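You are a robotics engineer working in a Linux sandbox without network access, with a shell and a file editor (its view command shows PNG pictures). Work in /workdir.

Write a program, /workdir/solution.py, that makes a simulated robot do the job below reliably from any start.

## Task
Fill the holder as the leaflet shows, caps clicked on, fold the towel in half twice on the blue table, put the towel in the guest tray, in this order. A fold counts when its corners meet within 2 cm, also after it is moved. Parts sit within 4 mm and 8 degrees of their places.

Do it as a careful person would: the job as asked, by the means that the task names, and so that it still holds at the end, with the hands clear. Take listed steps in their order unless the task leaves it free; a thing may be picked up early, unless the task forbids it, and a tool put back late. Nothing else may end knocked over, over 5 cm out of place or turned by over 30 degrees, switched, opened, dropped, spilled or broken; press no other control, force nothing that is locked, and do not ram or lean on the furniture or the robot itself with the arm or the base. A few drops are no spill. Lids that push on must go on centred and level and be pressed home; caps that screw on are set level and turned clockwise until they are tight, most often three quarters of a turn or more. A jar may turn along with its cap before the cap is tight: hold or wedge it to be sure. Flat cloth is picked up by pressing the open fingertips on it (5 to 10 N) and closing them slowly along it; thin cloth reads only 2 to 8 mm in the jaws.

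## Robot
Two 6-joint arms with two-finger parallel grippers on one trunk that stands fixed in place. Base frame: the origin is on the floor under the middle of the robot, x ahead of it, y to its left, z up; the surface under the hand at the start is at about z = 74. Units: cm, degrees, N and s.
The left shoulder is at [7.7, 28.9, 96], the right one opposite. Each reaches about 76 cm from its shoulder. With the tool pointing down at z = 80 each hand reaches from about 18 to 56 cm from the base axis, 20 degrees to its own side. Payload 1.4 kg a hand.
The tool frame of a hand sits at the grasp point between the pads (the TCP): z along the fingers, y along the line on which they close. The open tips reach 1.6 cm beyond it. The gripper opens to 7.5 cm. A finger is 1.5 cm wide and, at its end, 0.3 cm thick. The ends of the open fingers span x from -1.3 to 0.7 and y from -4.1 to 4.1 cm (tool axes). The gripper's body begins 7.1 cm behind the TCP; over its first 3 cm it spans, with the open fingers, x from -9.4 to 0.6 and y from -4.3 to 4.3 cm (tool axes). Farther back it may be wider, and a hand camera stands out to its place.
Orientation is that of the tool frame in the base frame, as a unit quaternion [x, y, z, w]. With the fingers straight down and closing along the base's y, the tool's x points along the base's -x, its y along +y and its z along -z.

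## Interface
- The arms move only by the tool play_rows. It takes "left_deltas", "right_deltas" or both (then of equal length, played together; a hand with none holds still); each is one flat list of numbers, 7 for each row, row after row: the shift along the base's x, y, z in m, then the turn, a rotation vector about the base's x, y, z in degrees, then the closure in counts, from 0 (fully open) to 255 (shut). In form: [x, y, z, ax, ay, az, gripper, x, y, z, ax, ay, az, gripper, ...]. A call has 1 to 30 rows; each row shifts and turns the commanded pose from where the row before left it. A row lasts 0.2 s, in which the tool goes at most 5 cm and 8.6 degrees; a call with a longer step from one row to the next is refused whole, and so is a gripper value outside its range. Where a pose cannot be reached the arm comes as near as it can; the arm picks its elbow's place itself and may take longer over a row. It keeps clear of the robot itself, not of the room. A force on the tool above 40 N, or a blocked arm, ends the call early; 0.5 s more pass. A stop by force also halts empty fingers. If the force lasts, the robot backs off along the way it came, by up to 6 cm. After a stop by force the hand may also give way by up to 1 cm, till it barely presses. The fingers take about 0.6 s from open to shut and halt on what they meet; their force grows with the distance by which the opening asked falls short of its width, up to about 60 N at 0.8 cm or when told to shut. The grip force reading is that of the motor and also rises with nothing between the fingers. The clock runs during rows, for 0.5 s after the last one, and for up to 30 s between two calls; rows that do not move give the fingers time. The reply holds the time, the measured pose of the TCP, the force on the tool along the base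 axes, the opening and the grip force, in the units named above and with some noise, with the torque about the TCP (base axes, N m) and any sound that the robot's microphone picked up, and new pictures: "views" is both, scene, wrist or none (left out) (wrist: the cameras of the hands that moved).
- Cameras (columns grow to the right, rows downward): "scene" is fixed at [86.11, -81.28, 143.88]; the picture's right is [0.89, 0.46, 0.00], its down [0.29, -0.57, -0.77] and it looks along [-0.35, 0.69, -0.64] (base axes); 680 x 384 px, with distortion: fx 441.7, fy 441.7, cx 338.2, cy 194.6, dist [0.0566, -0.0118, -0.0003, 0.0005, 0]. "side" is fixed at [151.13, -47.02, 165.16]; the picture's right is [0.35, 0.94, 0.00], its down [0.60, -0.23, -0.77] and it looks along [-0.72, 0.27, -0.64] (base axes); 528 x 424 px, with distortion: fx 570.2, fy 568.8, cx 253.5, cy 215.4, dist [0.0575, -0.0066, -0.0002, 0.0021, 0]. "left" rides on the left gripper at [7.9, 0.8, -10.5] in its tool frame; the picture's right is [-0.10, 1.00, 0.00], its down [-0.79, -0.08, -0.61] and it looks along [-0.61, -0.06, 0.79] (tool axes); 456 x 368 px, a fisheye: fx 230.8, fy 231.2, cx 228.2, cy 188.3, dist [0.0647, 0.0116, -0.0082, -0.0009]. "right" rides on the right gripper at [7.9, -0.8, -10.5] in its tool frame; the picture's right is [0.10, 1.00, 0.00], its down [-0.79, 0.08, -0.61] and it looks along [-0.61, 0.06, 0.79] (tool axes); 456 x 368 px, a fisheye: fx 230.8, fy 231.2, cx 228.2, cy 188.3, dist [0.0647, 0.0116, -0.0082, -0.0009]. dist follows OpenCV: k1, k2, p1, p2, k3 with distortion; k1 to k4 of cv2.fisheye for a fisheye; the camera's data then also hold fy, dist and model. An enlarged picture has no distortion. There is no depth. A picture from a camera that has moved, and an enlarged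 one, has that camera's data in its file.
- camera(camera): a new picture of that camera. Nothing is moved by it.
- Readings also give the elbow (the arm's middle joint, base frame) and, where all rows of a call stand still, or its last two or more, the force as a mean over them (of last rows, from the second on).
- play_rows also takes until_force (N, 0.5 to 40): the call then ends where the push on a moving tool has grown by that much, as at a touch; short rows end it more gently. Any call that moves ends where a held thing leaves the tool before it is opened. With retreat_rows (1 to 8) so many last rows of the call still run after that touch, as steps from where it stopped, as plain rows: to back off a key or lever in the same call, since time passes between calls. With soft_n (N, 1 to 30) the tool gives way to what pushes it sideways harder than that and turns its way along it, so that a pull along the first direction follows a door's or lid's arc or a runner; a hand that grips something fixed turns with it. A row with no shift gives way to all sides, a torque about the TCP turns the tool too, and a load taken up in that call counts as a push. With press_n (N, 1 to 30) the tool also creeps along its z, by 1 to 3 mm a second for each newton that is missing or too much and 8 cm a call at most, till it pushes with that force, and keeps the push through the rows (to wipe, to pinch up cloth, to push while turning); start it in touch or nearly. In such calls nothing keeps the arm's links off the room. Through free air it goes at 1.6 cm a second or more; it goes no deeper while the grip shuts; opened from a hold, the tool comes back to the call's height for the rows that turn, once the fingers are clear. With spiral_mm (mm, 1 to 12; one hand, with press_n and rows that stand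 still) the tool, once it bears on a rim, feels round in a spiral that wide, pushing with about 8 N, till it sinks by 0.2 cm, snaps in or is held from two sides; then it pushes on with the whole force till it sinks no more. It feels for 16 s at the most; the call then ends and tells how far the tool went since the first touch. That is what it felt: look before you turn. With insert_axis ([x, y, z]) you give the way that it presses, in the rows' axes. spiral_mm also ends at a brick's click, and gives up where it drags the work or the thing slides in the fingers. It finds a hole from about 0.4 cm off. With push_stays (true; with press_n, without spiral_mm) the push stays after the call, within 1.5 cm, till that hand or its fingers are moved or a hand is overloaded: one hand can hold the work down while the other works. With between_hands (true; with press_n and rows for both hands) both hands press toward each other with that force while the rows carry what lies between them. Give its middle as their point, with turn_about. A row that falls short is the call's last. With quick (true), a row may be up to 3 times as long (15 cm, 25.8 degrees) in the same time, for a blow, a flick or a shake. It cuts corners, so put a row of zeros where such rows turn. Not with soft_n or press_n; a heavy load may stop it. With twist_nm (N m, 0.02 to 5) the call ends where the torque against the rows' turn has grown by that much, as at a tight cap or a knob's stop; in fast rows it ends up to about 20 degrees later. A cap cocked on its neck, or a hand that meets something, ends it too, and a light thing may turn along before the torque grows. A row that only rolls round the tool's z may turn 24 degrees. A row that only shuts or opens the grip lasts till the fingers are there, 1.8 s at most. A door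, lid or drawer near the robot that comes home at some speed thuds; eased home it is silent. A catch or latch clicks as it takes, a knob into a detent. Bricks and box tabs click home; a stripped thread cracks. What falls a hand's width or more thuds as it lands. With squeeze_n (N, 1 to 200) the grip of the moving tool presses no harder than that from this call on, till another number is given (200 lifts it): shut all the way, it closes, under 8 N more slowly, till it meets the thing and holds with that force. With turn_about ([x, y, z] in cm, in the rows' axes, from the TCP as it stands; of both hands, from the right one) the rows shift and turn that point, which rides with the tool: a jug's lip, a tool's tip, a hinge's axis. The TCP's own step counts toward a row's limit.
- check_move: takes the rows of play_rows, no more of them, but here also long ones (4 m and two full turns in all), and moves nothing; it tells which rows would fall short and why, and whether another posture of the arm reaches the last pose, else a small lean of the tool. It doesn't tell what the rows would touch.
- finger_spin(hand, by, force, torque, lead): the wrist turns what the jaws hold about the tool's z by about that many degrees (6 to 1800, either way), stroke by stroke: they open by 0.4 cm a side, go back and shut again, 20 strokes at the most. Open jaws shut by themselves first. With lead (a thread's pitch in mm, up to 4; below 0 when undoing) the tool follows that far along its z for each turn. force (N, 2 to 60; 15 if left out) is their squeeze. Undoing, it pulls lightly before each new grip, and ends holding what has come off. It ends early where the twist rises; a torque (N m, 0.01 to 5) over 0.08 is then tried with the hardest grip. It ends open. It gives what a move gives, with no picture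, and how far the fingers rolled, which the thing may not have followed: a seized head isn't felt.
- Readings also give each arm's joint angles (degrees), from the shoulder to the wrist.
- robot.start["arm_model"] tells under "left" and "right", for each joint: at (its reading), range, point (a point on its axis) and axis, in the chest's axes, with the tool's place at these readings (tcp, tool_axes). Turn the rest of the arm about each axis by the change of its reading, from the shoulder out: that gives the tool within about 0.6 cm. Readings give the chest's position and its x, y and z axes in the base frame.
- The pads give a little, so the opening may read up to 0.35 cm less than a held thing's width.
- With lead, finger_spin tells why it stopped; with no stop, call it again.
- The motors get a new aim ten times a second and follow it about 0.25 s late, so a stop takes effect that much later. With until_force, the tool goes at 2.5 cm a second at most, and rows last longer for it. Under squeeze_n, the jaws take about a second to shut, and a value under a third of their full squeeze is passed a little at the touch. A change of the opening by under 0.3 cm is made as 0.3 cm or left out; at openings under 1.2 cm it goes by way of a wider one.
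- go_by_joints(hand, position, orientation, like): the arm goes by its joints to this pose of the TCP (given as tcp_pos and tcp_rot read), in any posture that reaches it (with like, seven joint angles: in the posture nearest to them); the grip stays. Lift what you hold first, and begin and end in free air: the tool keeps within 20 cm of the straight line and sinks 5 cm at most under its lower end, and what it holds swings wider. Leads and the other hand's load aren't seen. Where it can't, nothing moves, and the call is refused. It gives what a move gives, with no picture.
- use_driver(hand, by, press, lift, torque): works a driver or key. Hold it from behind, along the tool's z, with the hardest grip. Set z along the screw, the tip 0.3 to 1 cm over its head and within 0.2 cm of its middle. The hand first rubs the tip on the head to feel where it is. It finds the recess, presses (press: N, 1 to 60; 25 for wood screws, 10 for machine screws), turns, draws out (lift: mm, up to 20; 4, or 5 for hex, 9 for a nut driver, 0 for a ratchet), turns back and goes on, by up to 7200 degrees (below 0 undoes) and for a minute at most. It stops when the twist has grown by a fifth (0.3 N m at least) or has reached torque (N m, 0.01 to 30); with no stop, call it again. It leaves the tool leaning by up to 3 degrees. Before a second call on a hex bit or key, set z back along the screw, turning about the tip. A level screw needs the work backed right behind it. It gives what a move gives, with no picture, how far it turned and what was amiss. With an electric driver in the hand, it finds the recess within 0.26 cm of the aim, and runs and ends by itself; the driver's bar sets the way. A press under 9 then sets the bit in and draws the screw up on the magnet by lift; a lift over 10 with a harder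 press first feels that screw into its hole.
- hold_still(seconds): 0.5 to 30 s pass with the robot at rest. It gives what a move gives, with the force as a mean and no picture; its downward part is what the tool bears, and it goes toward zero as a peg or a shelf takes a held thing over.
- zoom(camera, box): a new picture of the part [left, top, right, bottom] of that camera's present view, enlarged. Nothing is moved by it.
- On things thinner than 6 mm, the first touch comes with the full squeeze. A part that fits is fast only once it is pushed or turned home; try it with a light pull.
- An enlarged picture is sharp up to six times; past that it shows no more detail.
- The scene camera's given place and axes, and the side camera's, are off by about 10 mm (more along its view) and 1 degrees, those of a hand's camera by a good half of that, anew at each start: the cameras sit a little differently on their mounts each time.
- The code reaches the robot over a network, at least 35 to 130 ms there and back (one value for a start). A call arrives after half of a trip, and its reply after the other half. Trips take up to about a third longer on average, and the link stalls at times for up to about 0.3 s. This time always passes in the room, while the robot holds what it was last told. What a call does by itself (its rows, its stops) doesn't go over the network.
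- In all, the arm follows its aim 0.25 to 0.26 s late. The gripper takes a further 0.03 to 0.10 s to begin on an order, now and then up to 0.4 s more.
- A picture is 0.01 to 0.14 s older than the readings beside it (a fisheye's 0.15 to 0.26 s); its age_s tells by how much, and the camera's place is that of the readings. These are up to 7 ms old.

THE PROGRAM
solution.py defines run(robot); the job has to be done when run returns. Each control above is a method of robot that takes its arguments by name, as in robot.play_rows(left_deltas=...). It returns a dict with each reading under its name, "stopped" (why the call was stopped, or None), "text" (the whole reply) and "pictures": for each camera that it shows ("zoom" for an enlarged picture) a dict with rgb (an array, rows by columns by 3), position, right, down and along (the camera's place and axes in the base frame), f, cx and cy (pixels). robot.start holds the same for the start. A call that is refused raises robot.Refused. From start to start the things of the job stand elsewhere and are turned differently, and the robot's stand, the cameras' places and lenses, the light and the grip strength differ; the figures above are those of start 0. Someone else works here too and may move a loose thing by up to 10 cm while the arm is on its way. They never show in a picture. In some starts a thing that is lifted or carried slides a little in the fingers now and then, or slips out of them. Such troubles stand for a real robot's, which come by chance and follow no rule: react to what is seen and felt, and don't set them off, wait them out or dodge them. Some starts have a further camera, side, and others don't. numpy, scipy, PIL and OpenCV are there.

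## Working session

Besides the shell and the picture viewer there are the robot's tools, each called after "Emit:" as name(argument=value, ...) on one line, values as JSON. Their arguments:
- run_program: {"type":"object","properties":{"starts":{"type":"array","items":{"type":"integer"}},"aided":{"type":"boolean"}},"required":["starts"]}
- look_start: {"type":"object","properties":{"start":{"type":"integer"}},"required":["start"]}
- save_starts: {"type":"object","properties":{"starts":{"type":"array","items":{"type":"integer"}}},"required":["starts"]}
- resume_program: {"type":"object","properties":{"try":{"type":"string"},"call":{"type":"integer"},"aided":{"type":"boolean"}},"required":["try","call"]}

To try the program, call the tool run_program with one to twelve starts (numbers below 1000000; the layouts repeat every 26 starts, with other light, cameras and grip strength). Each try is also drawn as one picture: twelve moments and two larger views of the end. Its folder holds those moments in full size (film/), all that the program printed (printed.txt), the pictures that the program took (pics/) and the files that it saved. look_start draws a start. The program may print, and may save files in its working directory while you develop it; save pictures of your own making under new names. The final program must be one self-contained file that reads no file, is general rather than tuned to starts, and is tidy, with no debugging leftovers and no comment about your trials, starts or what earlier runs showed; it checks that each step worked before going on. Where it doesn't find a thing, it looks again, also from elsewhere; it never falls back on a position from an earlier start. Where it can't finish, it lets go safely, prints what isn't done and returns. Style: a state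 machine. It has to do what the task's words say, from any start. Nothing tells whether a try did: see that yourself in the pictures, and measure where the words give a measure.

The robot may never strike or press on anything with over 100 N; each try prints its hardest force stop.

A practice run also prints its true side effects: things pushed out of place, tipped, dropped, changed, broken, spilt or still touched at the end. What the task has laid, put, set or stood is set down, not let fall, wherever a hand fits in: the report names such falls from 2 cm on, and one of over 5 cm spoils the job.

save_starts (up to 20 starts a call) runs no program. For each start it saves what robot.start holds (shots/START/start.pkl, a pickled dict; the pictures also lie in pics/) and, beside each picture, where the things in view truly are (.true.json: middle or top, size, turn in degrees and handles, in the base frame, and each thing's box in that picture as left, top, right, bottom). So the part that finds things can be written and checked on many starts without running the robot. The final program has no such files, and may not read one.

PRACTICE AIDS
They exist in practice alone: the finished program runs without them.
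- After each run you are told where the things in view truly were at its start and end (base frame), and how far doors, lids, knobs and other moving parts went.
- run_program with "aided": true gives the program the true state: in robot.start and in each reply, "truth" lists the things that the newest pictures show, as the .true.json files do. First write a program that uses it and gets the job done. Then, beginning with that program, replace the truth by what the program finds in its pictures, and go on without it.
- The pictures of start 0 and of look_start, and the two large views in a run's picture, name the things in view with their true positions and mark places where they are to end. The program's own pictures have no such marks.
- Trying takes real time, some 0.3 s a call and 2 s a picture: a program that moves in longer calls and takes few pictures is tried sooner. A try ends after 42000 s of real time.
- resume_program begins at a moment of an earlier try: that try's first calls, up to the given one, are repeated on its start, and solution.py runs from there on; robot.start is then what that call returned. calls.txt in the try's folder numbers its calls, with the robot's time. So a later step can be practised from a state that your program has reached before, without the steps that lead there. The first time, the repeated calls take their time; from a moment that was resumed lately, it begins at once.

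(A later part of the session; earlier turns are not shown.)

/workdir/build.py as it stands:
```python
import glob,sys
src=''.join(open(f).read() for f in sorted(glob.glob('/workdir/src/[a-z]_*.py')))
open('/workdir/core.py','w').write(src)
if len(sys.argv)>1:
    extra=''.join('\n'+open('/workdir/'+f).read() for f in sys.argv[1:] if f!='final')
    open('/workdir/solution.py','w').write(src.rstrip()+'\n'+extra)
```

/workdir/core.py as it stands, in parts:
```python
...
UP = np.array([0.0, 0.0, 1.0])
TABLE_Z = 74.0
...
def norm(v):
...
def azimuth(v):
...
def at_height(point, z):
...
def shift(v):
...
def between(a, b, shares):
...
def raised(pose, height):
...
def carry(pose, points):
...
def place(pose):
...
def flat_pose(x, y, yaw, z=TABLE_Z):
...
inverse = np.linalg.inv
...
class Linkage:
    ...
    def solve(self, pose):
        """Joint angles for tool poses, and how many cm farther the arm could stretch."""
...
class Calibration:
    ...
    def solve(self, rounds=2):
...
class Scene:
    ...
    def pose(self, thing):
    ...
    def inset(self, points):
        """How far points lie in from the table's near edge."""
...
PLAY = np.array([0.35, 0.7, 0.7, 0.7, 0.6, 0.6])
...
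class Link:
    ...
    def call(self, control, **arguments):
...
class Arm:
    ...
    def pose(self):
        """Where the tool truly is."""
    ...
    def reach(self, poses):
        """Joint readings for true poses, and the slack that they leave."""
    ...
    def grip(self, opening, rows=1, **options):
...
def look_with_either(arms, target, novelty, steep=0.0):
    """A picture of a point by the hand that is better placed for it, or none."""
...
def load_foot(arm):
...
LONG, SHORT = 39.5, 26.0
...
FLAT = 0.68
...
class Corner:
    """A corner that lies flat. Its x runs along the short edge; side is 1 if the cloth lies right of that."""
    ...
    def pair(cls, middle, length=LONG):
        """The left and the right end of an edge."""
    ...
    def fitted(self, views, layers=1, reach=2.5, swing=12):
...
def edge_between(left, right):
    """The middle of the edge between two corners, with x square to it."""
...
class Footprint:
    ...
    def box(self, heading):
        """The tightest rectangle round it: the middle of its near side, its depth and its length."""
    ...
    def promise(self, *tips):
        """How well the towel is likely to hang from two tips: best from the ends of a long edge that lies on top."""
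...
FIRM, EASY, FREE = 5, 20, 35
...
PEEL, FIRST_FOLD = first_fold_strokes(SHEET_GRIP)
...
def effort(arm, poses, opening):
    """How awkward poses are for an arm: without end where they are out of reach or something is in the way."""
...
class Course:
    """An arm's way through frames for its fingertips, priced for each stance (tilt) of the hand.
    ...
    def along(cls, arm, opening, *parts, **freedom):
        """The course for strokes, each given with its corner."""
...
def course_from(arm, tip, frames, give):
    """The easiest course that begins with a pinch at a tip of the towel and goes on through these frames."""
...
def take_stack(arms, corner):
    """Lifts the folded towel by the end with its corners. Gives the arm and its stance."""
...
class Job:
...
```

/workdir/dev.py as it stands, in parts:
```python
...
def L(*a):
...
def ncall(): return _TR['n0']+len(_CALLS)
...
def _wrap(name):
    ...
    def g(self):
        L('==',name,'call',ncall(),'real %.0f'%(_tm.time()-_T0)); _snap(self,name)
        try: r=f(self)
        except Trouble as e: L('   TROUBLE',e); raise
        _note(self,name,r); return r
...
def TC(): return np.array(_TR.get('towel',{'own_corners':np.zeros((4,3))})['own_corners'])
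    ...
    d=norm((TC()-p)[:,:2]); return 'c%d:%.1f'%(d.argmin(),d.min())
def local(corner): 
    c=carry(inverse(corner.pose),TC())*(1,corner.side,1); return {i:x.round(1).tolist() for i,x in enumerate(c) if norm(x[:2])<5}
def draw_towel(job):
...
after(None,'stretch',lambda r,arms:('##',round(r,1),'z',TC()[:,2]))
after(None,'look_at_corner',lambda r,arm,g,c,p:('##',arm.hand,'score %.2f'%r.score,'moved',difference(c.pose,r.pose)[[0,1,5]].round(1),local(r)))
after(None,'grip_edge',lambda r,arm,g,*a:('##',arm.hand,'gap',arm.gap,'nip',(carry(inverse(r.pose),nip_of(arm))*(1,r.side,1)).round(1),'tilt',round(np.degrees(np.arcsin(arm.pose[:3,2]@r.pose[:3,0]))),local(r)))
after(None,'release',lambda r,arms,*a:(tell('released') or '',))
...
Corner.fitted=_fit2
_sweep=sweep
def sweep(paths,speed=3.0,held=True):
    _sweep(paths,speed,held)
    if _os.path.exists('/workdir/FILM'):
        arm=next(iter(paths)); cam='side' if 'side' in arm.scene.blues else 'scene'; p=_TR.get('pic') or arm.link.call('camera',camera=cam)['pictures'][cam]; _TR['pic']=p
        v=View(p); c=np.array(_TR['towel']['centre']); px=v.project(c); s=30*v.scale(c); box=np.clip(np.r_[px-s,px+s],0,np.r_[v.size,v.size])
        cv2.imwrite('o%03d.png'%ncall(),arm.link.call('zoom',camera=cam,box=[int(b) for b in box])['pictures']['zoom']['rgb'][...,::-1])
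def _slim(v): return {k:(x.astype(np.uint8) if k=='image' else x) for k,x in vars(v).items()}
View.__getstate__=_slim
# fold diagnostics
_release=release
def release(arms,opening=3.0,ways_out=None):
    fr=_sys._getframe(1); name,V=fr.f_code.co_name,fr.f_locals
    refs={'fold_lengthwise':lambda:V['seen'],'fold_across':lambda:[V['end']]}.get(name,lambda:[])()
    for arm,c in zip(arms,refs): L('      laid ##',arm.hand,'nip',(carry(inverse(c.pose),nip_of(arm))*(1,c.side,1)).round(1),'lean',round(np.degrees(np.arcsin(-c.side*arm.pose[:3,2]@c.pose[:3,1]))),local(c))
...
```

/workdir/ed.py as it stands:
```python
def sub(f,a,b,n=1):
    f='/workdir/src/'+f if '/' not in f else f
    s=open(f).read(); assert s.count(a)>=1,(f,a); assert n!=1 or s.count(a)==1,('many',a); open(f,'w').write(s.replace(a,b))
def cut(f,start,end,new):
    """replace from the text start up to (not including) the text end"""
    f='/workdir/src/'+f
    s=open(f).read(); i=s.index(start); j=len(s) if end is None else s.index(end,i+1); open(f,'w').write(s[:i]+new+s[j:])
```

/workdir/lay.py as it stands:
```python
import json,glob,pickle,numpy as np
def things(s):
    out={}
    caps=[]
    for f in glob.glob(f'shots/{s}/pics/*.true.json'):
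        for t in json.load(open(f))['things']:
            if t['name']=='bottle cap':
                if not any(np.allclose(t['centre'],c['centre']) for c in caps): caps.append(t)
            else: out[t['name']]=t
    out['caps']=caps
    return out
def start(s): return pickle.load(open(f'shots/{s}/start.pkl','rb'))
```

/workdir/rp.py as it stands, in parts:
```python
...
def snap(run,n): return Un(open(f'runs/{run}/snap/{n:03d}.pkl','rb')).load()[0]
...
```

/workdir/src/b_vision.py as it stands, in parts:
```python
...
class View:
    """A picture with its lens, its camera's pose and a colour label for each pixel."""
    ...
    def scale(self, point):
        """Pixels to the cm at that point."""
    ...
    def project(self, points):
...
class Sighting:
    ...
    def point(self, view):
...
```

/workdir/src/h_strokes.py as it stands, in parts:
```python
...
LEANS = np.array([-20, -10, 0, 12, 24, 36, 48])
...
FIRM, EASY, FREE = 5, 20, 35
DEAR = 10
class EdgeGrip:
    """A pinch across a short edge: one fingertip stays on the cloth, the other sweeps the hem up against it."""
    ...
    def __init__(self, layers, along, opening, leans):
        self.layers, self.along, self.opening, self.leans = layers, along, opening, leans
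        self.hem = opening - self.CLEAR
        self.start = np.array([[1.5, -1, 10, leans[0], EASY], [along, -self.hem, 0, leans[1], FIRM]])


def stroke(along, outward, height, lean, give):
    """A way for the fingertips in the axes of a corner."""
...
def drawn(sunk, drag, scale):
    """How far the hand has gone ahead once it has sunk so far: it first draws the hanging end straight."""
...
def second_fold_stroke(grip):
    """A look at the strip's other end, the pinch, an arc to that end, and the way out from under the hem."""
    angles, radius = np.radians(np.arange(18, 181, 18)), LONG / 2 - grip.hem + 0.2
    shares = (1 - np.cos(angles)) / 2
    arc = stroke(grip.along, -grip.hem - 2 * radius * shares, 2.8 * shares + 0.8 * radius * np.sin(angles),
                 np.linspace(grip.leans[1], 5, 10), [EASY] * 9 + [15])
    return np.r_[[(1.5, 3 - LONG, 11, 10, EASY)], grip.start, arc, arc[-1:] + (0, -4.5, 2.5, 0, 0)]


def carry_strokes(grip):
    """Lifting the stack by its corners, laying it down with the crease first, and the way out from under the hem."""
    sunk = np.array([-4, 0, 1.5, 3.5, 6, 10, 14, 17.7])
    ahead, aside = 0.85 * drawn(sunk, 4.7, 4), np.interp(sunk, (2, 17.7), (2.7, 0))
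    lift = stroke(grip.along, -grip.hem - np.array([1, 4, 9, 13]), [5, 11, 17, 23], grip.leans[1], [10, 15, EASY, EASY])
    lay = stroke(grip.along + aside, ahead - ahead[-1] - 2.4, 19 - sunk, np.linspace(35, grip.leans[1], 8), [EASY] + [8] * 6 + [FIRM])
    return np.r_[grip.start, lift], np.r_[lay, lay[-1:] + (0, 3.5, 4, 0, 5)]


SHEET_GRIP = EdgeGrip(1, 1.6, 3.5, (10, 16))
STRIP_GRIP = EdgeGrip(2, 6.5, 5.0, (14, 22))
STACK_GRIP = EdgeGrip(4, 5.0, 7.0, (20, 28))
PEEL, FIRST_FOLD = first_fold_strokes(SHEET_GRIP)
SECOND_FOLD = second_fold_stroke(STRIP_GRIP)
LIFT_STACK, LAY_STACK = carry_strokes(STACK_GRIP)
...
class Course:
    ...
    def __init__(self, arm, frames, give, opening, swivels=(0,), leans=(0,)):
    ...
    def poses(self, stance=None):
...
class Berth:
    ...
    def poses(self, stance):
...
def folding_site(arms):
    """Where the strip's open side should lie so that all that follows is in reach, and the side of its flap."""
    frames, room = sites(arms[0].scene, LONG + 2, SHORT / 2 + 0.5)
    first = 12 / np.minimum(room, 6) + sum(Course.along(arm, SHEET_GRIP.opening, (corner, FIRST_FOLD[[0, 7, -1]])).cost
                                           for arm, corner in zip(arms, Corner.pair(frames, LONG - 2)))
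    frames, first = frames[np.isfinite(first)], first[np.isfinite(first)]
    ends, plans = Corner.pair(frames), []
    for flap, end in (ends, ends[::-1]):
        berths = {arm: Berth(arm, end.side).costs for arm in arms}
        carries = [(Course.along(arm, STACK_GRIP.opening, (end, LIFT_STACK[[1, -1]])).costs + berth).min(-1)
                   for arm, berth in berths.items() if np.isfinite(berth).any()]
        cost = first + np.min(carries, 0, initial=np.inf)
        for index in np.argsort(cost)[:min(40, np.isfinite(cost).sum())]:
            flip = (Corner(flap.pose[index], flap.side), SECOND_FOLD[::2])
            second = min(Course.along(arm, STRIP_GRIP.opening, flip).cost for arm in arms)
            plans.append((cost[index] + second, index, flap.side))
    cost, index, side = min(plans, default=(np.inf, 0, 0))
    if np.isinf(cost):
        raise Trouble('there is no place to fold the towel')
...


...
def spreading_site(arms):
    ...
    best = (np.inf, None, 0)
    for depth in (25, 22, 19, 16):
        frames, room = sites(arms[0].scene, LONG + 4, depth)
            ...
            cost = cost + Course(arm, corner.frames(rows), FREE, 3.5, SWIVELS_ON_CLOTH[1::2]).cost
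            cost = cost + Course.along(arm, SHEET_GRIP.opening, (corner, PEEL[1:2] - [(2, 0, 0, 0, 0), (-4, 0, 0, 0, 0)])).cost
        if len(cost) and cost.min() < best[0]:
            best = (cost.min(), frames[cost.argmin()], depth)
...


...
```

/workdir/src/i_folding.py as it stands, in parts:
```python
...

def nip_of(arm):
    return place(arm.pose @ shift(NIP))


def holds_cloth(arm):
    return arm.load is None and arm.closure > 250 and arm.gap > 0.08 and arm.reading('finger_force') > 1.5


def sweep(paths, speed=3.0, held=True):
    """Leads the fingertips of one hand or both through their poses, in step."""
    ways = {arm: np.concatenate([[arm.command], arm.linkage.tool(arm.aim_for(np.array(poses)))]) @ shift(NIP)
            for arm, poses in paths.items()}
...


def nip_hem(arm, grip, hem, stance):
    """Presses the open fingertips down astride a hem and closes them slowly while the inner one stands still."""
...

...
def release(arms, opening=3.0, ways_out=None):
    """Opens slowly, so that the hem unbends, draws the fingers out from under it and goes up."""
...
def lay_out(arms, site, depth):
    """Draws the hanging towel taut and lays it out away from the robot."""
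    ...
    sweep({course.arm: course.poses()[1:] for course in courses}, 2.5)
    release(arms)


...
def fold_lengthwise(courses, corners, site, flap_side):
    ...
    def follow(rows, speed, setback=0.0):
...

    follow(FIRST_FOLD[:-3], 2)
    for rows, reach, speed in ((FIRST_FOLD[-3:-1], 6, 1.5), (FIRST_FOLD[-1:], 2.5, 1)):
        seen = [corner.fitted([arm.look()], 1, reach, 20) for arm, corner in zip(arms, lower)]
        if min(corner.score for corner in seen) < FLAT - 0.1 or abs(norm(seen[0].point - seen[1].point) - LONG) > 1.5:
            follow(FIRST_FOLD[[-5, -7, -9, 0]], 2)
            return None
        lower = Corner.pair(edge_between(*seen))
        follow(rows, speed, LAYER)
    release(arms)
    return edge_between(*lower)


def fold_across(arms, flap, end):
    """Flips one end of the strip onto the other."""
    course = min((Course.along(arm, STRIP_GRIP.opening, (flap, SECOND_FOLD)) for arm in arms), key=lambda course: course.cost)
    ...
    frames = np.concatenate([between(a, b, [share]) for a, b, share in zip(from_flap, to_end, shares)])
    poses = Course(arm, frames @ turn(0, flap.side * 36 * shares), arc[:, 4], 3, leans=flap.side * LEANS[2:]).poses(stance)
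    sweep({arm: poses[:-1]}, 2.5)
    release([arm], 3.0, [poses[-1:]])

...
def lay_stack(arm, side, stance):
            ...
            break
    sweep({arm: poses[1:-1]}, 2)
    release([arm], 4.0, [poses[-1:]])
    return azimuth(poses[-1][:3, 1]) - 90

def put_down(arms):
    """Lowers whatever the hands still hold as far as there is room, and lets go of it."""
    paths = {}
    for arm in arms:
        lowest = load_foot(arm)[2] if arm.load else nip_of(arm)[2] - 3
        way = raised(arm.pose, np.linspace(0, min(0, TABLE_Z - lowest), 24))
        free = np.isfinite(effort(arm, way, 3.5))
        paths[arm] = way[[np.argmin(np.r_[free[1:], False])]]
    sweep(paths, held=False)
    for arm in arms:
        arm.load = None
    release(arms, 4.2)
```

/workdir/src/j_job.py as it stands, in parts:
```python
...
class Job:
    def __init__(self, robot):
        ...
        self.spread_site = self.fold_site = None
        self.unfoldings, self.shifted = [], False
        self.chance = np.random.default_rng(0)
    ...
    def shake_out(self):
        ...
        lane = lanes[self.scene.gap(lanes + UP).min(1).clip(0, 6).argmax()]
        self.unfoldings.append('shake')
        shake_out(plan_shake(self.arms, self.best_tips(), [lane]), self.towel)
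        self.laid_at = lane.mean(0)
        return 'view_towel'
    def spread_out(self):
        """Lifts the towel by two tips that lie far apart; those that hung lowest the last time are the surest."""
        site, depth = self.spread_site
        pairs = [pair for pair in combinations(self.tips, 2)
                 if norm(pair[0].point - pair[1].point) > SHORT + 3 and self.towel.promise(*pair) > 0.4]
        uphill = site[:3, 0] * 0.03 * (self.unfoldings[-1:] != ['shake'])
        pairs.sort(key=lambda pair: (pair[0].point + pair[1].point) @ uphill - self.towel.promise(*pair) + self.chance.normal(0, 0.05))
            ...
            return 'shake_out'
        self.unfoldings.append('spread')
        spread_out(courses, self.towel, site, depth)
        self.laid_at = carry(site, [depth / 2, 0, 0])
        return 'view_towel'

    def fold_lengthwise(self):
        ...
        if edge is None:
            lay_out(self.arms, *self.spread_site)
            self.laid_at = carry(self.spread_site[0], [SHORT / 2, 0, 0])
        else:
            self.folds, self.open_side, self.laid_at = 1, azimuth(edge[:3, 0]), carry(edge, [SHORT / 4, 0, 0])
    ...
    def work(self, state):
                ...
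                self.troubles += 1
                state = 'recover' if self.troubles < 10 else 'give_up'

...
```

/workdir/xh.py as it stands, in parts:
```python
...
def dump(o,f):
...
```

View /workdir/v/a.png

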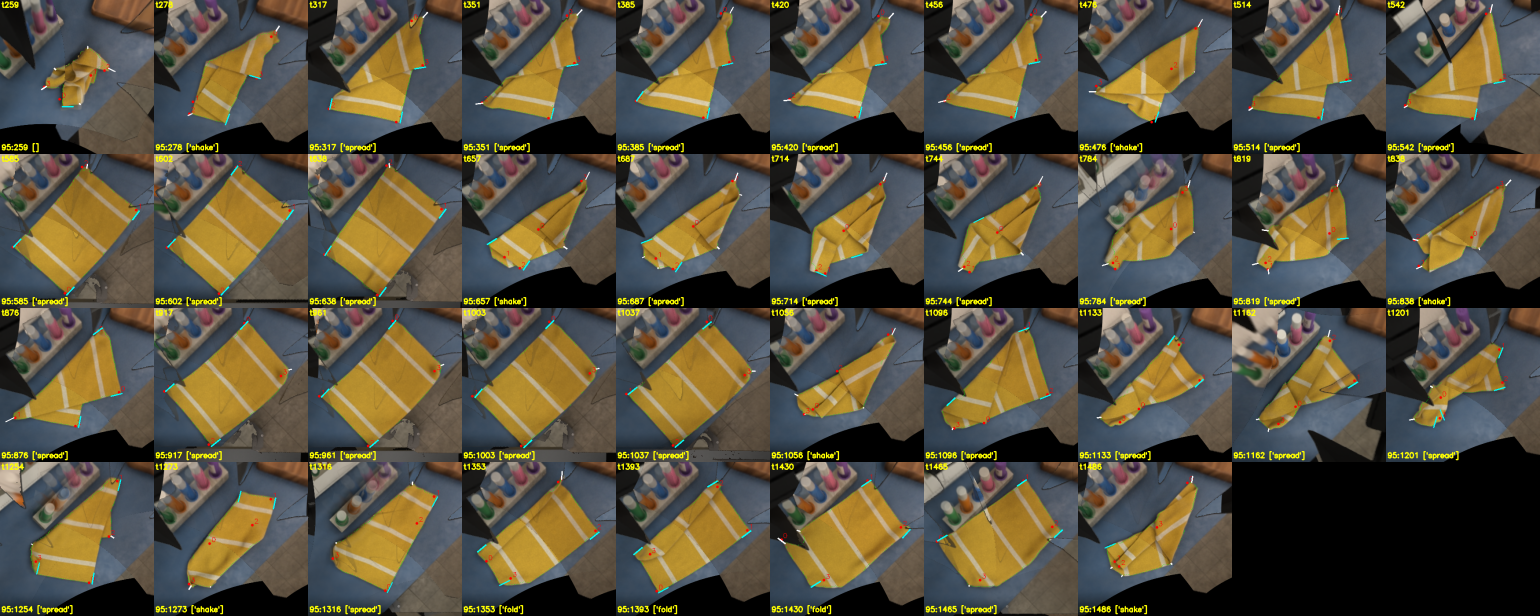

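```bash
cd /workdir && grep -E "^(58[5-9]|59[0-4]) |TROUBLE something" -A1 runs/057_start95/log.txt | cut -c1-200 | head -24; cat > pf.py <<'E'
from rp import *
run=sys.argv[1]
for n in map(int,sys.argv[2:]):
    job=snap(run,n); s=job.scene; site,_=job.fold_site; sp,depth=job.spread_site; f=job.towel
    print(n,'fold site',place(site),azimuth(site[:3,0]).round(),s.inset(place(site)).round(1),'spread',place(sp),azimuth(sp[:3,0]).round(),s.inset(place(sp)).round(1),depth)
    for i,t in enumerate(job.tips): print('  ',i,t.point[:2],'inset %.1f'%s.inset(t.point),'score %.2f'%t.corner.score,'side',t.corner.side,'head %.0f'%t.corner.heading,t.flat,'like %.2f'%t.likeness,[ (a.hand[0],effort(a,Course.along(a,3.5,(t.corner,PEEL)).options,3.5).min(-1).round(1).tolist()) for a in job.arms])
    for (i,a),(j,b) in combinations(enumerate(job.tips),2):
        if norm(a.point-b.point)>29:
            tips=sorted((a,b),key=lambda tip:-tip.point@sp[:3,1])
            middles=raised(between(edge_between(*tips),sp@shift([-5,0,0]),[0.1,0.3,0.55,0.8,1]),np.array([17,23,27,29,29]))
            ends=Corner.pair(middles,norm(a.point-b.point)-8)
            print('     pair',i,j,'promise %.2f'%f.promise(a,b),[round(course_from(arm,tip,e.pose,FREE).cost,1) for arm,tip,e in zip(job.arms,tips,ends)])
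E
python pf.py 057_start95 602 917 351
```

```text
585 camera right look_with_either>look_at>look
  ## view area 1009 views 4 -> fold_lengthwise [[17.4, 2.9, 74.8], [47.7, -23.0, 74.3], [63.4, -3.4, 74.3], [34.2, 21.7, 74.4]] open 0.99 d03,12 25.2 25.1 01,23 39.9 38.5 02,13 46.4 46.7
--
586 t1047 pinch>travel>pass_through 20  l [27.62  7.66 88.67] F[-1.1  1.7  0. ] gap 5.04/0.2  left hand out of reach, approached as far as the arm can: row 17 (row 17: the arm would me
587 t1048 pinch>travel>line 5  l [27.67  7.74 88.66] F[-0.2  0.5  0.3] gap 5.04/0.0  left hand out of reach, approached as far as the arm can: row 1 (row 1: the arm would meet
588 camera left spread_out>pinch>look
589 t1048 pinch>nip_hem>line 4  l [27.67  7.74 88.66] F[-0.1  0.3  0. ] gap 5.04/0.1  left hand out of reach, approached as far as the arm can: row 1 (row 1: the arm would meet
590 t1050 pinch>nip_hem>approach 4  l [27.68  7.76 88.68] F[ 0.3 -0.8 -0.5] gap 5.04/0.0  left hand out of reach, approached as far as the arm can: row 3 (row 3: the arm would meet
   TROUBLE something holds the left arm back
== recover call 590 real 2752
--
591 t1053 park>travel>pass_through 16  r [ 21.1  -49.75 100.54] F[ 0.4 -0.9  0.3] gap 7.44/0.1 
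592 t1056 look_at>travel>pass_through 10  l [38.11  7.85 89.92] F[-0.6  0.4  0.7] gap 7.49/0.1 
593 camera left look_with_either>look_at>look
594 t1060 park>travel>pass_through 18  l [20.35 50.72 99.99] F[1.  0.8 0.3] gap 7.49/0.1 
595 t1065 look_at>travel>pass_through 20  r [47.17 -7.2  91.36] F[-2.1 -1.  -1.3] gap 7.44/0.1 
602 fold site [37.63 -8.61 74.  ] 37.0 8.5 spread [ 31.27 -10.74  74.  ] 45.0 2.5 25
   0 [17.3   1.99] inset 1.7 score 1.00 side 1 head 46 True like 1.00 [('l', [inf, 3.0, 1.1, 0.8]), ('r', [inf, 4.0, 2.6, 0.8])]
   1 [ 47.3  -23.51] inset 4.8 score 0.78 side -1 head 54 True like 1.00 [('l', [inf, inf, inf, inf]), ('r', [0.8, 0.8, 0.8, 0.8])]
   2 [63.3  -4.01] inset 29.9 score 0.82 side 1 head -127 True like 1.00 [('l', [inf, inf, inf, inf]), ('r', [inf, inf, inf, inf])]
   3 [34.3  20.49] inset 26.8 score 0.79 side -1 head -133 True like 1.00 [('l', [0.8, 0.8, 0.8, 0.8]), ('r', [inf, inf, inf, inf])]
     pair 0 1 promise 2.64 [6.3, 1.2]
     pair 0 2 promise 1.60 [11.0, 2.9]
     pair 1 3 promise 1.60 [2.1, 1.3]
     pair 2 3 promise 2.50 [2.4, 2.9]
917 fold site [37.63 -8.61 74.  ] 37.0 8.5 spread [ 31.27 -10.74  74.  ] 45.0 2.5 25
   0 [ 43.59 -22.88] inset 2.6 score 0.64 side -1 head 42 False like 0.27 [('l', [inf, inf, inf, inf]), ('r', [0.8, 0.8, 0.8, 0.8])]
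   1 [60.59 -7.88] inset 25.2 score 0.83 side 1 head -135 True like 1.00 [('l', [inf, inf, inf, inf]), ('r', [inf, inf, inf, inf])]
   2 [36.09 21.12] inset 28.5 score 0.81 side -1 head -140 True like 1.00 [('l', [0.8, 1.0, 0.8, 0.8]), ('r', [inf, inf, inf, inf])]
   3 [16.59  5.12] inset 3.4 score 0.95 side 1 head 39 True like 1.00 [('l', [inf, 3.7, 1.8, 0.8]), ('r', [inf, inf, inf, 0.9])]
     pair 0 2 promise 1.23 [2.1, 2.2]
     pair 0 3 promise 1.12 [12.6, 2.2]
     pair 1 2 promise 2.50 [2.2, 1.9]
     pair 1 3 promise 1.60 [12.6, 1.9]
351 fold site [37.63 -8.61 74.  ] 37.0 8.5 spread [ 31.27 -10.74  74.  ] 45.0 2.5 25
   0 [26.09 -2.13] inset 4.9 score 0.97 side 1 head 77 True like 1.00 [('l', [inf, inf, inf, 2.3]), ('r', [0.8, 0.8, 0.8, 0.8])]
   1 [ 46.09 -11.63] inset 12.3 score 0.85 side -1 head 9 True like 1.00 [('l', [0.8, inf, 1.1, 0.8]), ('r', [0.8, 0.8, 0.8, 0.8])]
   2 [ 63.59 -11.88] inset 24.5 score 0.42 side -1 head 80 False like 0.65 [('l', [inf, inf, inf, inf]), ('r', [2.2, inf, inf, 2.3])]
   3 [31.59 22.37] inset 26.2 score 0.78 side -1 head -137 False like 0.64 [('l', [0.8, 0.8, 0.9, 0.8]), ('r', [inf, inf, inf, inf])]
     pair 0 2 promise 0.30 [5.3, 3.6]
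     pair 1 3 promise 0.12 [3.1, 1.2]
     pair 2 3 promise 1.24 [3.3, 3.6]
```

```bash
cd /workdir && cat xv.py mj.py mjall; cat src/a_geometry.py | sed -n 1,125p
```

```text
if _START%2:
    STRIP_GRIP.__init__(2,4.5,5.0,(14,22)); SECOND_FOLD=second_fold_stroke(STRIP_GRIP)
from rp import *
import time
def mockjob(s):
    class F:
        class Refused(Exception): pass
        start=lay.start(s)
    job=Job(F()); sc=job.scene; T=lay.things(s); t=T['blue table']; W=flat_pose(*t['top'][:2],t['yaw'])
    sc.table=W@shift([0,-35.5,0]); sc.holder_mark=sc.calibration.add_landmark(*carry(W,[0,-1.5,0])[:2],t['yaw'])
    sc.tray=flat_pose(*T['tray']['top'][:2],T['tray']['yaw']); sc.leaflet=W@shift([0,5,0])
    for k in BOTTLES: th=sc.add(k,sc.hole(k),5); th.seated=th.capped=True
    return job,W
if __name__=='__main__':
  for s in map(int,sys.argv[1:]):
    job,W=mockjob(s); arms=job.arms; t0=time.time(); f=lambda F:(place(F)[:2].round(0),'un',carry(inverse(W),place(F))[:2].round(1),round(wrap(azimuth(F[:3,0])-azimuth(W[:3,1]))))
    try: print(s,end=' ')
    except Trouble as e: print(s,e,end=' | ')
    try:
        F,sd=folding_site(arms); t1=time.time(); cs=Corner.pair(F); c1=[Course.along(a,3.5,(c,FIRST_FOLD)) for a,c in zip(arms,cs)]; fl,en=cs[::sd]
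        print('fold',*f(F),sd,[(round(c.cost,1),TILTS[c.costs.argmin()]) for c in c1],'flip',[round(Course.along(a,5,(fl,SECOND_FOLD)).cost,1) for a in arms],end=' ')
        for a in arms:
            B=Berth(a,-sd); c=Course.along(a,7,(en,LIFT_STACK)).costs+B.costs; k=c.argmin()
            if c[k]<99: print(a.hand[0],round(c[k],1),TILTS[k],B.picks[k],grid(TILTS,LEANS)[B.courses[B.picks[k]].picks[:,k]][[0,1,3,5,7]].T.astype(int).tolist(),end=' ')
        print('%.0fs'%(t1-t0))
    except Trouble as e: print(e,[(a.hand[0],sd,round(Berth(a,sd).costs.min(),1)) for a in arms for sd in(1,-1)])
#!/bin/bash
cd /workdir; python build.py; (python mj.py 0 2 4 6 8 10 12 14 16 18 20 22 24 > /tmp/a.txt & python mj.py 1 3 5 7 9 11 13 15 17 19 21 23 25 > /tmp/b.txt; wait); sort -n /tmp/a.txt /tmp/b.txt
"""Fill the bottle holder, click the caps on, fold the towel twice and lay it in the guest tray.

The cameras calibrate the arms on the things that stand on the table; a state machine then works
through the job and looks after every step. Units: cm, degrees, N. Poses are 4 x 4 matrices.
"""
from itertools import combinations, permutations

import cv2
import numpy as np
from scipy import ndimage
from scipy.spatial import cKDTree
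from scipy.spatial.transform import Rotation

HANDS = ('left', 'right')
UP = np.array([0.0, 0.0, 1.0])
TABLE_Z = 74.0


class Trouble(Exception):
    """A step did not go as planned; the state machine decides what comes next."""


# ---------------------------------------------------------------------------------------------
# Geometry
# ---------------------------------------------------------------------------------------------

def norm(v):
    return np.linalg.norm(v, axis=-1)


def unit(v):
    return v / (norm(v)[..., None] + 1e-12)


def wrap(degrees):
    return (degrees + 180) % 360 - 180


def azimuth(v):
    return np.degrees(np.arctan2(v[..., 1], v[..., 0]))


def level(degrees):
    """The level unit vector with this azimuth."""
    a = np.radians(degrees)
    return np.stack([np.cos(a), np.sin(a), 0 * a], -1)


def at_height(point, z):
    return np.array([point[0], point[1], z], float)


def shift(v):
    v = np.asarray(v, float)
    pose = np.tile(np.eye(4), v.shape[:-1] + (1, 1))
    pose[..., :3, 3] = v
    return pose


def turn(axis, degrees):
    """Rotation about x (0), y (1) or z (2); takes arrays of angles too."""
    a = np.radians(degrees)
    i, j = (axis + 1) % 3, (axis + 2) % 3
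    pose = np.tile(np.eye(4), np.shape(a) + (1, 1))
    pose[..., i, i] = pose[..., j, j] = np.cos(a)
    pose[..., j, i] = np.sin(a)
    pose[..., i, j] = -np.sin(a)
    return pose


def twist(step):
    """Pose from a shift (first three numbers) and a rotation vector (last three)."""
    pose = shift(step[:3])
    pose[:3, :3] = Rotation.from_rotvec(step[3:], degrees=True).as_matrix()
    return pose


def difference(a, b):
    """Shift and rotation vector, along the base axes, that lead from pose a to pose b."""
    spin = Rotation.from_matrix(b[..., :3, :3] @ np.swapaxes(a[..., :3, :3], -1, -2))
    return np.concatenate([b[..., :3, 3] - a[..., :3, 3], spin.as_rotvec(degrees=True)], -1)


def stepped(pose, step):
    """The pose, shifted and turned in place along the base axes."""
    moved = twist(step) @ pose
    moved[:3, 3] = pose[:3, 3] + step[:3]
    return moved


def between(a, b, shares):
    step = difference(a, b)
    return np.array([stepped(a, step * share) for share in shares])


def raised(pose, height):
    return shift(np.multiply.outer(height, UP)) @ pose


def carry(pose, points):
    return np.asarray(points, float) @ np.swapaxes(pose[..., :3, :3], -1, -2) + (
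        pose[..., None, :3, 3] if pose.ndim > 2 else pose[:3, 3])


def place(pose):
    return pose[..., :3, 3]


def flat_pose(x, y, yaw, z=TABLE_Z):
    return shift([x, y, z]) @ turn(2, yaw)


def grid(*axes):
    return np.stack(np.meshgrid(*axes, indexing='ij'), -1).reshape(-1, len(axes)).astype(float)


inverse = np.linalg.inv
FINGERS_DOWN = np.diag([-1.0, 1.0, -1.0, 1.0])


def tool_pose(point, heading, tilt=0.0, roll=0.0):
    """Fingers down, then tilted so that they point toward the heading."""
    return shift(point) @ turn(2, heading) @ turn(1, -np.asarray(tilt)) @ turn(2, roll) @ FINGERS_DOWN
```

```bash
cd /workdir && python - <<'E'
from ed import *
H,I,J='h_strokes.py','i_folding.py','j_job.py'
sub(I,"arm.gap > 0.08","arm.gap > 0.03")
sub(H,"[[1.5, -1, 10, leans[0], EASY]","[[3.5, -1, 10, leans[0], EASY]")
sub(H,"[(1.5, 3 - LONG, 11, 10, EASY)], grip.start, arc, arc[-1:] + (0, -4.5, 2.5, 0, 0)]","[(3.5, 3 - LONG, 11, 10, EASY)], grip.start, arc, arc[-1:] + (0, -2.5, 3.5, 0, 0)]")
cut(H,"def carry_strokes","SHEET_GRIP =",'''def carry_strokes(grip):
    """Lifting the stack by its corners, and laying it down with the crease first."""
    sunk = np.array([-4, 0, 1.5, 3.5, 6, 10, 14, 17.7])
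    ahead, aside = 0.85 * drawn(sunk, 4.7, 4), np.interp(sunk, (2, 17.7), (1.6 * (6.7 - grip.along), 0))
    lift = stroke(grip.along + aside[0] * np.array([0, 0.1, 0.3, 0.6]), -grip.hem - np.array([1, 4, 9, 13]), [5, 11, 17, 23],
                  grip.leans[1], [10, 15, EASY, EASY])
    lay = stroke(grip.along + aside, ahead - ahead[-1] - 3.2, 19 - sunk, np.linspace(35, grip.leans[1], 8), [EASY] + [8] * 6 + [FIRM])
    return np.r_[grip.start, lift], lay


''')
sub(I,"""    sweep({arm: poses[1:-1]}, 2)
    release([arm], 4.0, [poses[-1:]])""","""    sweep({arm: poses[1:]}, 2)
    release([arm], 4.0)""")
sub(H,"""            cost = cost + Course.along(arm, SHEET_GRIP.opening, (corner, PEEL[1:2] - [(2, 0, 0, 0, 0), (-4, 0, 0, 0, 0)])).cost
""","""            for stray in ((-3, 1.5, 0, 0, 0), (4, 0, 0, 0, 0)):
                cost = cost + Course.along(arm, SHEET_GRIP.opening + 2, (corner, SHEET_GRIP.start + stray)).cost / 2
""")
sub(H,"""            flip = (Corner(flap.pose[index], flap.side), SECOND_FOLD[::2])
            second = min(Course.along(arm, STRIP_GRIP.opening, flip).cost for arm in arms)
""","""            flips = (Corner(flap.pose[index] @ shift([(0, 0, 0), (-3.5, 0, 0)]), flap.side), SECOND_FOLD[::2])
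            second = np.min([Course.along(arm, STRIP_GRIP.opening, flips).cost for arm in arms], 0).clip(0, (np.inf, DEAR)).mean()
""")
sub(I,'''def sweep(paths, speed=3.0, held=True):
    """Leads the fingertips of one hand or both through their poses, in step."""
''','''def sweep(paths, speed=3.0, held=True):
    """Leads the fingertips of one hand or both through their poses, in step."""
''')
sub(I,'''def nip_hem(''','''def note_lag(arms):
    """The lag that friction has left will be much the same after a further move in the same direction."""
    for arm in arms:
        arm.lag = (arm.linkage.solve(arm.command)[0] - arm.reach(arm.pose)[0]).clip(-2 * PLAY, 2 * PLAY)


def nip_hem(''')
cut(I,"    follow(FIRST_FOLD[:-3], 2)","    release(arms)\n    return edge",'''    follow(FIRST_FOLD[:-3], 2)
    for look in range(4):
        seen = [corner.fitted([arm.look()], 1, 4 if look else 6, 20) for arm, corner in zip(arms, lower)]
        flat = min(corner.score for corner in seen) > FLAT - 0.1 and abs(norm(seen[0].point - seen[1].point) - LONG) < 1.5
        if not flat:
            follow(FIRST_FOLD[[-5, -7, -9, 0]], 2)
            return None
        expected, lower = lower, Corner.pair(edge_between(*seen))
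        if look and max(norm(corner.point - before.point) for corner, before in zip(lower, expected)) < 1:
            break
        follow(FIRST_FOLD[-2 if look else -3:-1], 1.5, SETBACK)
    note_lag(arms)
    follow(FIRST_FOLD[-1:], 1, SETBACK)
''')
sub(I,"def nip_of(arm):","SETBACK = 0.45\n\n\ndef nip_of(arm):")
sub(I,"""    sweep({arm: poses[:-1]}, 2.5)
""","""    sweep({arm: poses[:-2]}, 2.5)
    note_lag([arm])
    sweep({arm: poses[-2:-1]}, 1.5)
""")
sub(I,"flap.side * 36 * shares","flap.side * FLIP_LEAN * shares")
sub(I,"SETBACK = 0.45\n","SETBACK = 0.45\nFLIP_LEAN = 10\n")
cut(I,"def put_down","    sweep(paths, held=False)",'''def put_down(arms):
    """Brings whatever the hands still hold well over the table, lowers it as far as there is room, and lets go of it."""
    paths = {}
    for arm in arms:
        height = max(0, (load_foot(arm)[2] if arm.load else nip_of(arm)[2] - 3) - TABLE_Z)
        inward = np.clip(17 - arm.scene.inset(nip_of(arm)), 0, 2 * height) * arm.scene.table[:3, 1]
        paths[arm] = [arm.pose]
        for step in (inward * (arm.load is None), -height * UP):
            way = shift(np.linspace(0, step, 24)) @ paths[arm][-1]
            paths[arm].append(way[np.argmin(np.r_[np.isfinite(effort(arm, way[1:], 3.5)), False])])
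''')
sub(J,"""        pairs = [pair for pair in combinations(self.tips, 2)
                 if norm(pair[0].point - pair[1].point) > SHORT + 3 and self.towel.promise(*pair) > 0.4]
""","""        just_held = {min(self.tips, key=lambda tip: norm(tip.point - nip)) for nip in self.let_go_at}
        pairs = [pair for pair in combinations(self.tips, 2) if set(pair) != just_held
                 and norm(pair[0].point - pair[1].point) > SHORT + 3 and self.towel.promise(*pair) > 0.1]
""")
sub(J,"""        self.unfoldings.append('spread')
        spread_out(courses, self.towel, site, depth)
""","""        self.unfoldings.append('spread')
        spread_out(courses, self.towel, site, depth)
        self.let_go_at = [nip_of(arm) for arm in self.arms]
""")
sub(J,"""        self.unfoldings.append('shake')
""","""        self.unfoldings.append('shake')
        self.let_go_at = []
""")
sub(J,"self.unfoldings, self.shifted = [], False","self.unfoldings, self.let_go_at, self.shifted = [], [], False")
sub(J,"""            lay_out(self.arms, *self.spread_site)
""","""            lay_out(self.arms, *self.spread_site)
            self.let_go_at = [nip_of(arm) for arm in self.arms]
""")
sub(J,"state = 'recover' if self.troubles < 10 else 'give_up'","state = 'recover' if self.troubles < (10 if self.scene.sought else 25) else 'give_up'")
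E
sed -i 's/    try: print(s,end=. .)/    try: S,d=spreading_site(arms); print(s,"spread",*f(S)[1:],d,end=" ")/; s/,B.picks\[k\],grid(TILTS,LEANS).*tolist(),end/,end/' mj.py; time ./mjall
```

```text
0 spread un [ -6. -33.] 0 25 fold [40. -7.] un [ -9.  -25.5] -8 1 [(1.3, 5.0), (1.8, 35.0)] flip [inf, 1.4] r 6.8 35.0 17s
1 spread un [ -6. -30.] 0 22 fold [32. 10.] un [-12. -27.] 0 1 [(1.2, 12.5), (1.2, 12.5)] flip [1.2, inf] l 12.5 50.0 r 2.4 12.5 22s
2 spread un [ -9. -30.] 0 22 fold [32. 27.] un [ -9. -27.] 0 1 [(1.3, 12.5), (1.3, 12.5)] flip [1.1, inf] l 2.9 12.5 r 4.7 35.0 15s
3 spread un [-15. -33.] 0 25 fold [36. 11.] un [-18.  -28.5] 0 1 [(1.2, 12.5), (1.2, 12.5)] flip [1.3, inf] r 2.8 12.5 19s
4 spread un [-15.  -25.5] -16 16 fold [24. 35.] un [-15.  -22.5] -16 1 [(2.1, 12.5), (2.1, 42.5)] flip [1.1, inf] l 4.2 35.0 19s
5 spread un [-12. -30.] 0 22 fold [32.  9.] un [-21. -27.] 0 1 [(1.2, 12.5), (1.2, 12.5)] flip [1.2, inf] r 2.4 12.5 20s
6 spread un [  0. -30.] 0 22 fold [32.  9.] un [-21. -27.] 0 1 [(1.2, 12.5), (1.2, 12.5)] flip [1.2, inf] r 2.4 12.5 25s
7 spread un [-15.  -25.5] -16 16 fold [37. 20.] un [-15. -24.] -16 1 [(1.5, 5.0), (2.0, 42.5)] flip [1.2, inf] r 16.2 42.5 21s
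8 spread un [ -6. -33.] 0 25 fold [42. 11.] un [ -9. -27.] 8 1 [(1.9, 35.0), (1.3, 12.5)] flip [1.6, inf] l 5.5 42.5 r 3.0 5.0 12s
9 spread un [ -6. -33.] 0 25 fold [36.  9.] un [ -6.  -28.5] 0 1 [(1.2, 12.5), (1.2, 12.5)] flip [1.4, inf] l 14.4 50.0 r 2.4 12.5 21s
10 spread un [  0. -30.] 0 22 fold [32. 10.] un [-12. -27.] 0 1 [(1.2, 12.5), (1.2, 12.5)] flip [1.2, inf] r 2.4 12.5 23s
11 spread un [ -3.  -28.5] -8 19 fold [40. -1.] un [ -3. -27.] -8 1 [(1.4, 5.0), (1.8, 35.0)] flip [inf, 1.7] r 6.9 35.0 19s
12 spread un [-12. -30.] 0 22 fold [32.  9.] un [-21. -27.] 0 1 [(1.2, 12.5), (1.2, 12.5)] flip [1.2, inf] r 2.4 12.5 18s
13 spread un [  0. -30.] 0 22 fold [32. 10.] un [-12. -27.] 0 1 [(1.2, 12.5), (1.2, 12.5)] flip [1.2, inf] r 2.4 12.5 26s
14 spread un [ -9.  -28.5] -8 19 fold [42. -2.] un [ -6.  -25.5] -8 1 [(1.2, 12.5), (2.0, 42.5)] flip [inf, 1.7] r 6.3 35.0 15s
15 spread un [ -3. -30.] 0 22 fold [38. -3.] un [ -3. -24.] 0 1 [(1.7, -2.5), (1.9, 35.0)] flip [inf, 1.5] r 5.5 35.0 17s
16 spread un [ -6. -33.] 0 25 fold [40. -7.] un [ -9.  -25.5] -8 1 [(1.3, 5.0), (1.8, 35.0)] flip [inf, 1.4] r 8.4 35.0 16s
17 spread un [ -0.  -31.5] 0 25 fold [38. -7.] un [ -0. -27.] -8 1 [(1.5, -2.5), (1.7, 27.5)] flip [inf, 1.3] r 5.6 35.0 16s
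18 spread un [ -6. -24.] 0 16 fold [26. 14.] un [ -6.  -22.5] 0 1 [(1.6, 5.0), (1.5, -2.5)] flip [1.1, inf] l 5.9 12.5 r 2.9 12.5 19s
19 spread un [-27.  -28.5] -8 22 fold [30.  8.] un [-15. -24.] 0 1 [(1.2, 12.5), (1.2, 12.5)] flip [1.2, inf] l 10.4 42.5 r 2.4 12.5 20s
20 spread un [  0. -30.] 0 22 fold [32. 10.] un [-12. -27.] 0 1 [(1.2, 12.5), (1.2, 12.5)] flip [1.2, inf] r 2.5 12.5 25s
21 spread un [-27.  -28.5] -8 22 fold [30.  8.] un [-15. -24.] 0 1 [(1.2, 12.5), (1.2, 12.5)] flip [1.2, inf] r 2.4 12.5 24s
22 spread un [-33.  -25.5] 16 22 fold [25.  7.] un [ -9. -24.] 0 1 [(1.8, -2.5), (1.6, -2.5)] flip [1.3, inf] r 2.6 5.0 20s
23 spread un [  0. -30.] 0 22 fold [30.  8.] un [  0.  -28.5] 0 1 [(1.2, 12.5), (1.2, 12.5)] flip [1.2, inf] r 2.8 5.0 23s
24 spread un [-33.  -25.5] 16 22 fold [25.  7.] un [ -9. -24.] 0 1 [(1.8, -2.5), (1.6, -2.5)] flip [1.3, inf] r 3.1 -2.5 19s
25 spread un [-27.  -28.5] -8 22 fold [30.  8.] un [-15. -24.] 0 1 [(1.2, 12.5), (1.2, 12.5)] flip [1.2, inf] r 2.9 5.0 21s
real	4m50.252s
user	8m42.996s
sys	0m20.918s
```

```bash
cd /workdir && python - <<'E'
from ed import *
sub('h_strokes.py',"for depth in (25, 22, 19, 16):","for depth in (25, 23.5, 22, 19, 16):")
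s=open('dev.py').read()
a=s.index("_sweep=sweep"); b=s.index("def _slim")
s=s[:a]+'''_sweep=sweep
def stage(): return next((f.name for f in _tb.extract_stack()[::-1] if f.name in('fold_lengthwise','fold_across','stow')),None)
def film(arm,c,half):
    for cam in [x for x in ('side','scene') if x in arm.scene.blues and _os.path.exists('/workdir/FILM')]:
        v=_TR[cam]=_TR.get(cam) or View(arm.link.call('camera',camera=cam)['pictures'][cam])
        px=v.project(c); s=half*v.scale(c); box=np.clip(np.r_[px-s,px+s],0,np.r_[v.size,v.size])
        if min(box[2:]-box[:2])>20: cv2.imwrite('o%04d_%s_%s.png'%(ncall(),stage()[-4:],cam[:2]),arm.link.call('zoom',camera=cam,box=[int(b) for b in box])['pictures']['zoom']['rgb'][...,::-1])
def sweep(paths,speed=3.0,held=True):
    arm=next(iter(paths)); st=stage()
    if st and nip_of(arm)[2]<TABLE_Z+3 and held: film(arm,nip_of(arm),11)
    _sweep(paths,speed,held)
    if st:
        c=np.mean([nip_of(a) for a in paths],0); h=c[2]-TABLE_Z; film(arm,c-h/2*UP,26 if len(paths)>1 else 11+h/3)
'''+s[b:]
s=s.replace("round(np.degrees(np.arcsin(arm.pose[:3,2]@r.pose[:3,0]))),local(r)))","round(np.degrees(np.arcsin(arm.pose[:3,2]@r.pose[:3,0]))),local(r,8)))").replace("def local(corner): ","def local(corner,d=5): ").replace("if norm(x[:2])<5}","if norm(x[:2])<d}")
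s=s.replace("        L('==',name,'call'","        if _tm.time()-_T0>_CAP and name in('spread_out','search'): raise RuntimeError('time cap')\n        L('==',name,'call'")+"_CAP=2400\n"
open('dev.py','w').write(s)
E
cat > xv.py <<'E'
if _START%2:
    STRIP_GRIP0=STRIP_GRIP; _fa=fold_across
    def fold_across(*a):
        global STRIP_GRIP,SECOND_FOLD
        STRIP_GRIP=EdgeGrip(2,2.6,5.0,(14,22)); SECOND_FOLD=second_fold_stroke(STRIP_GRIP)
        try: _fa(*a)
        finally: STRIP_GRIP=STRIP_GRIP0; SECOND_FOLD=second_fold_stroke(STRIP_GRIP)
def use(along):
    global LIFT_STACK,LAY_STACK
    STACK_GRIP.__init__(4,along,7.0,(20,28)); LIFT_STACK,LAY_STACK=carry_strokes(STACK_GRIP); L('  ## along',along)
_stow=Job.stow
def stow(self):
    c=self.ends[1]; k=_TR['trial']=_TR.get('trial',0)+1
    use((3.0,5.0)[(_START//2+k)%2]); before=carry(inverse(c.pose),TC())*(1,c.side,1)
    if k>3: return _stow(self)
    arm,stance=take_stack(self.arms,c); back=Corner(c.pose@shift([0,c.side*1.7,0]),c.side)
    poses=Course.along(arm,4,(back,LAY_STACK),leans=c.side*LEANS).poses(stance)
    sweep({arm:poses[:1]}); sweep({arm:poses[1:]},2); release([arm],4.0); arm.look()
    L('  ## trial',STACK_GRIP.along,before.round(1).tolist(),(carry(inverse(c.pose),TC())*(1,c.side,1)).round(1).tolist())
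    self.refolds=8
    return 'view_towel'
Job.stow=stow
_fin=Job.finish
def finish(self):
    p=TC().mean(0); v=look_with_either(self.arms,at_height(p,76),0.0,2.0); _sys.modules[__name__].__dict__.update(globals()); _pk.dump(('tray',Corner(flat_pose(*p[:2],self.open_side),self.ends[1].side),v[0],TC()),open('snap/look%03d.pkl'%ncall(),'wb'))
    return _fin(self)
Job.finish=finish
E
touch FILM; rm -rf runs/05[0-5]*/snap; python build.py dev.py xv.py
```

```text
(no output)
```

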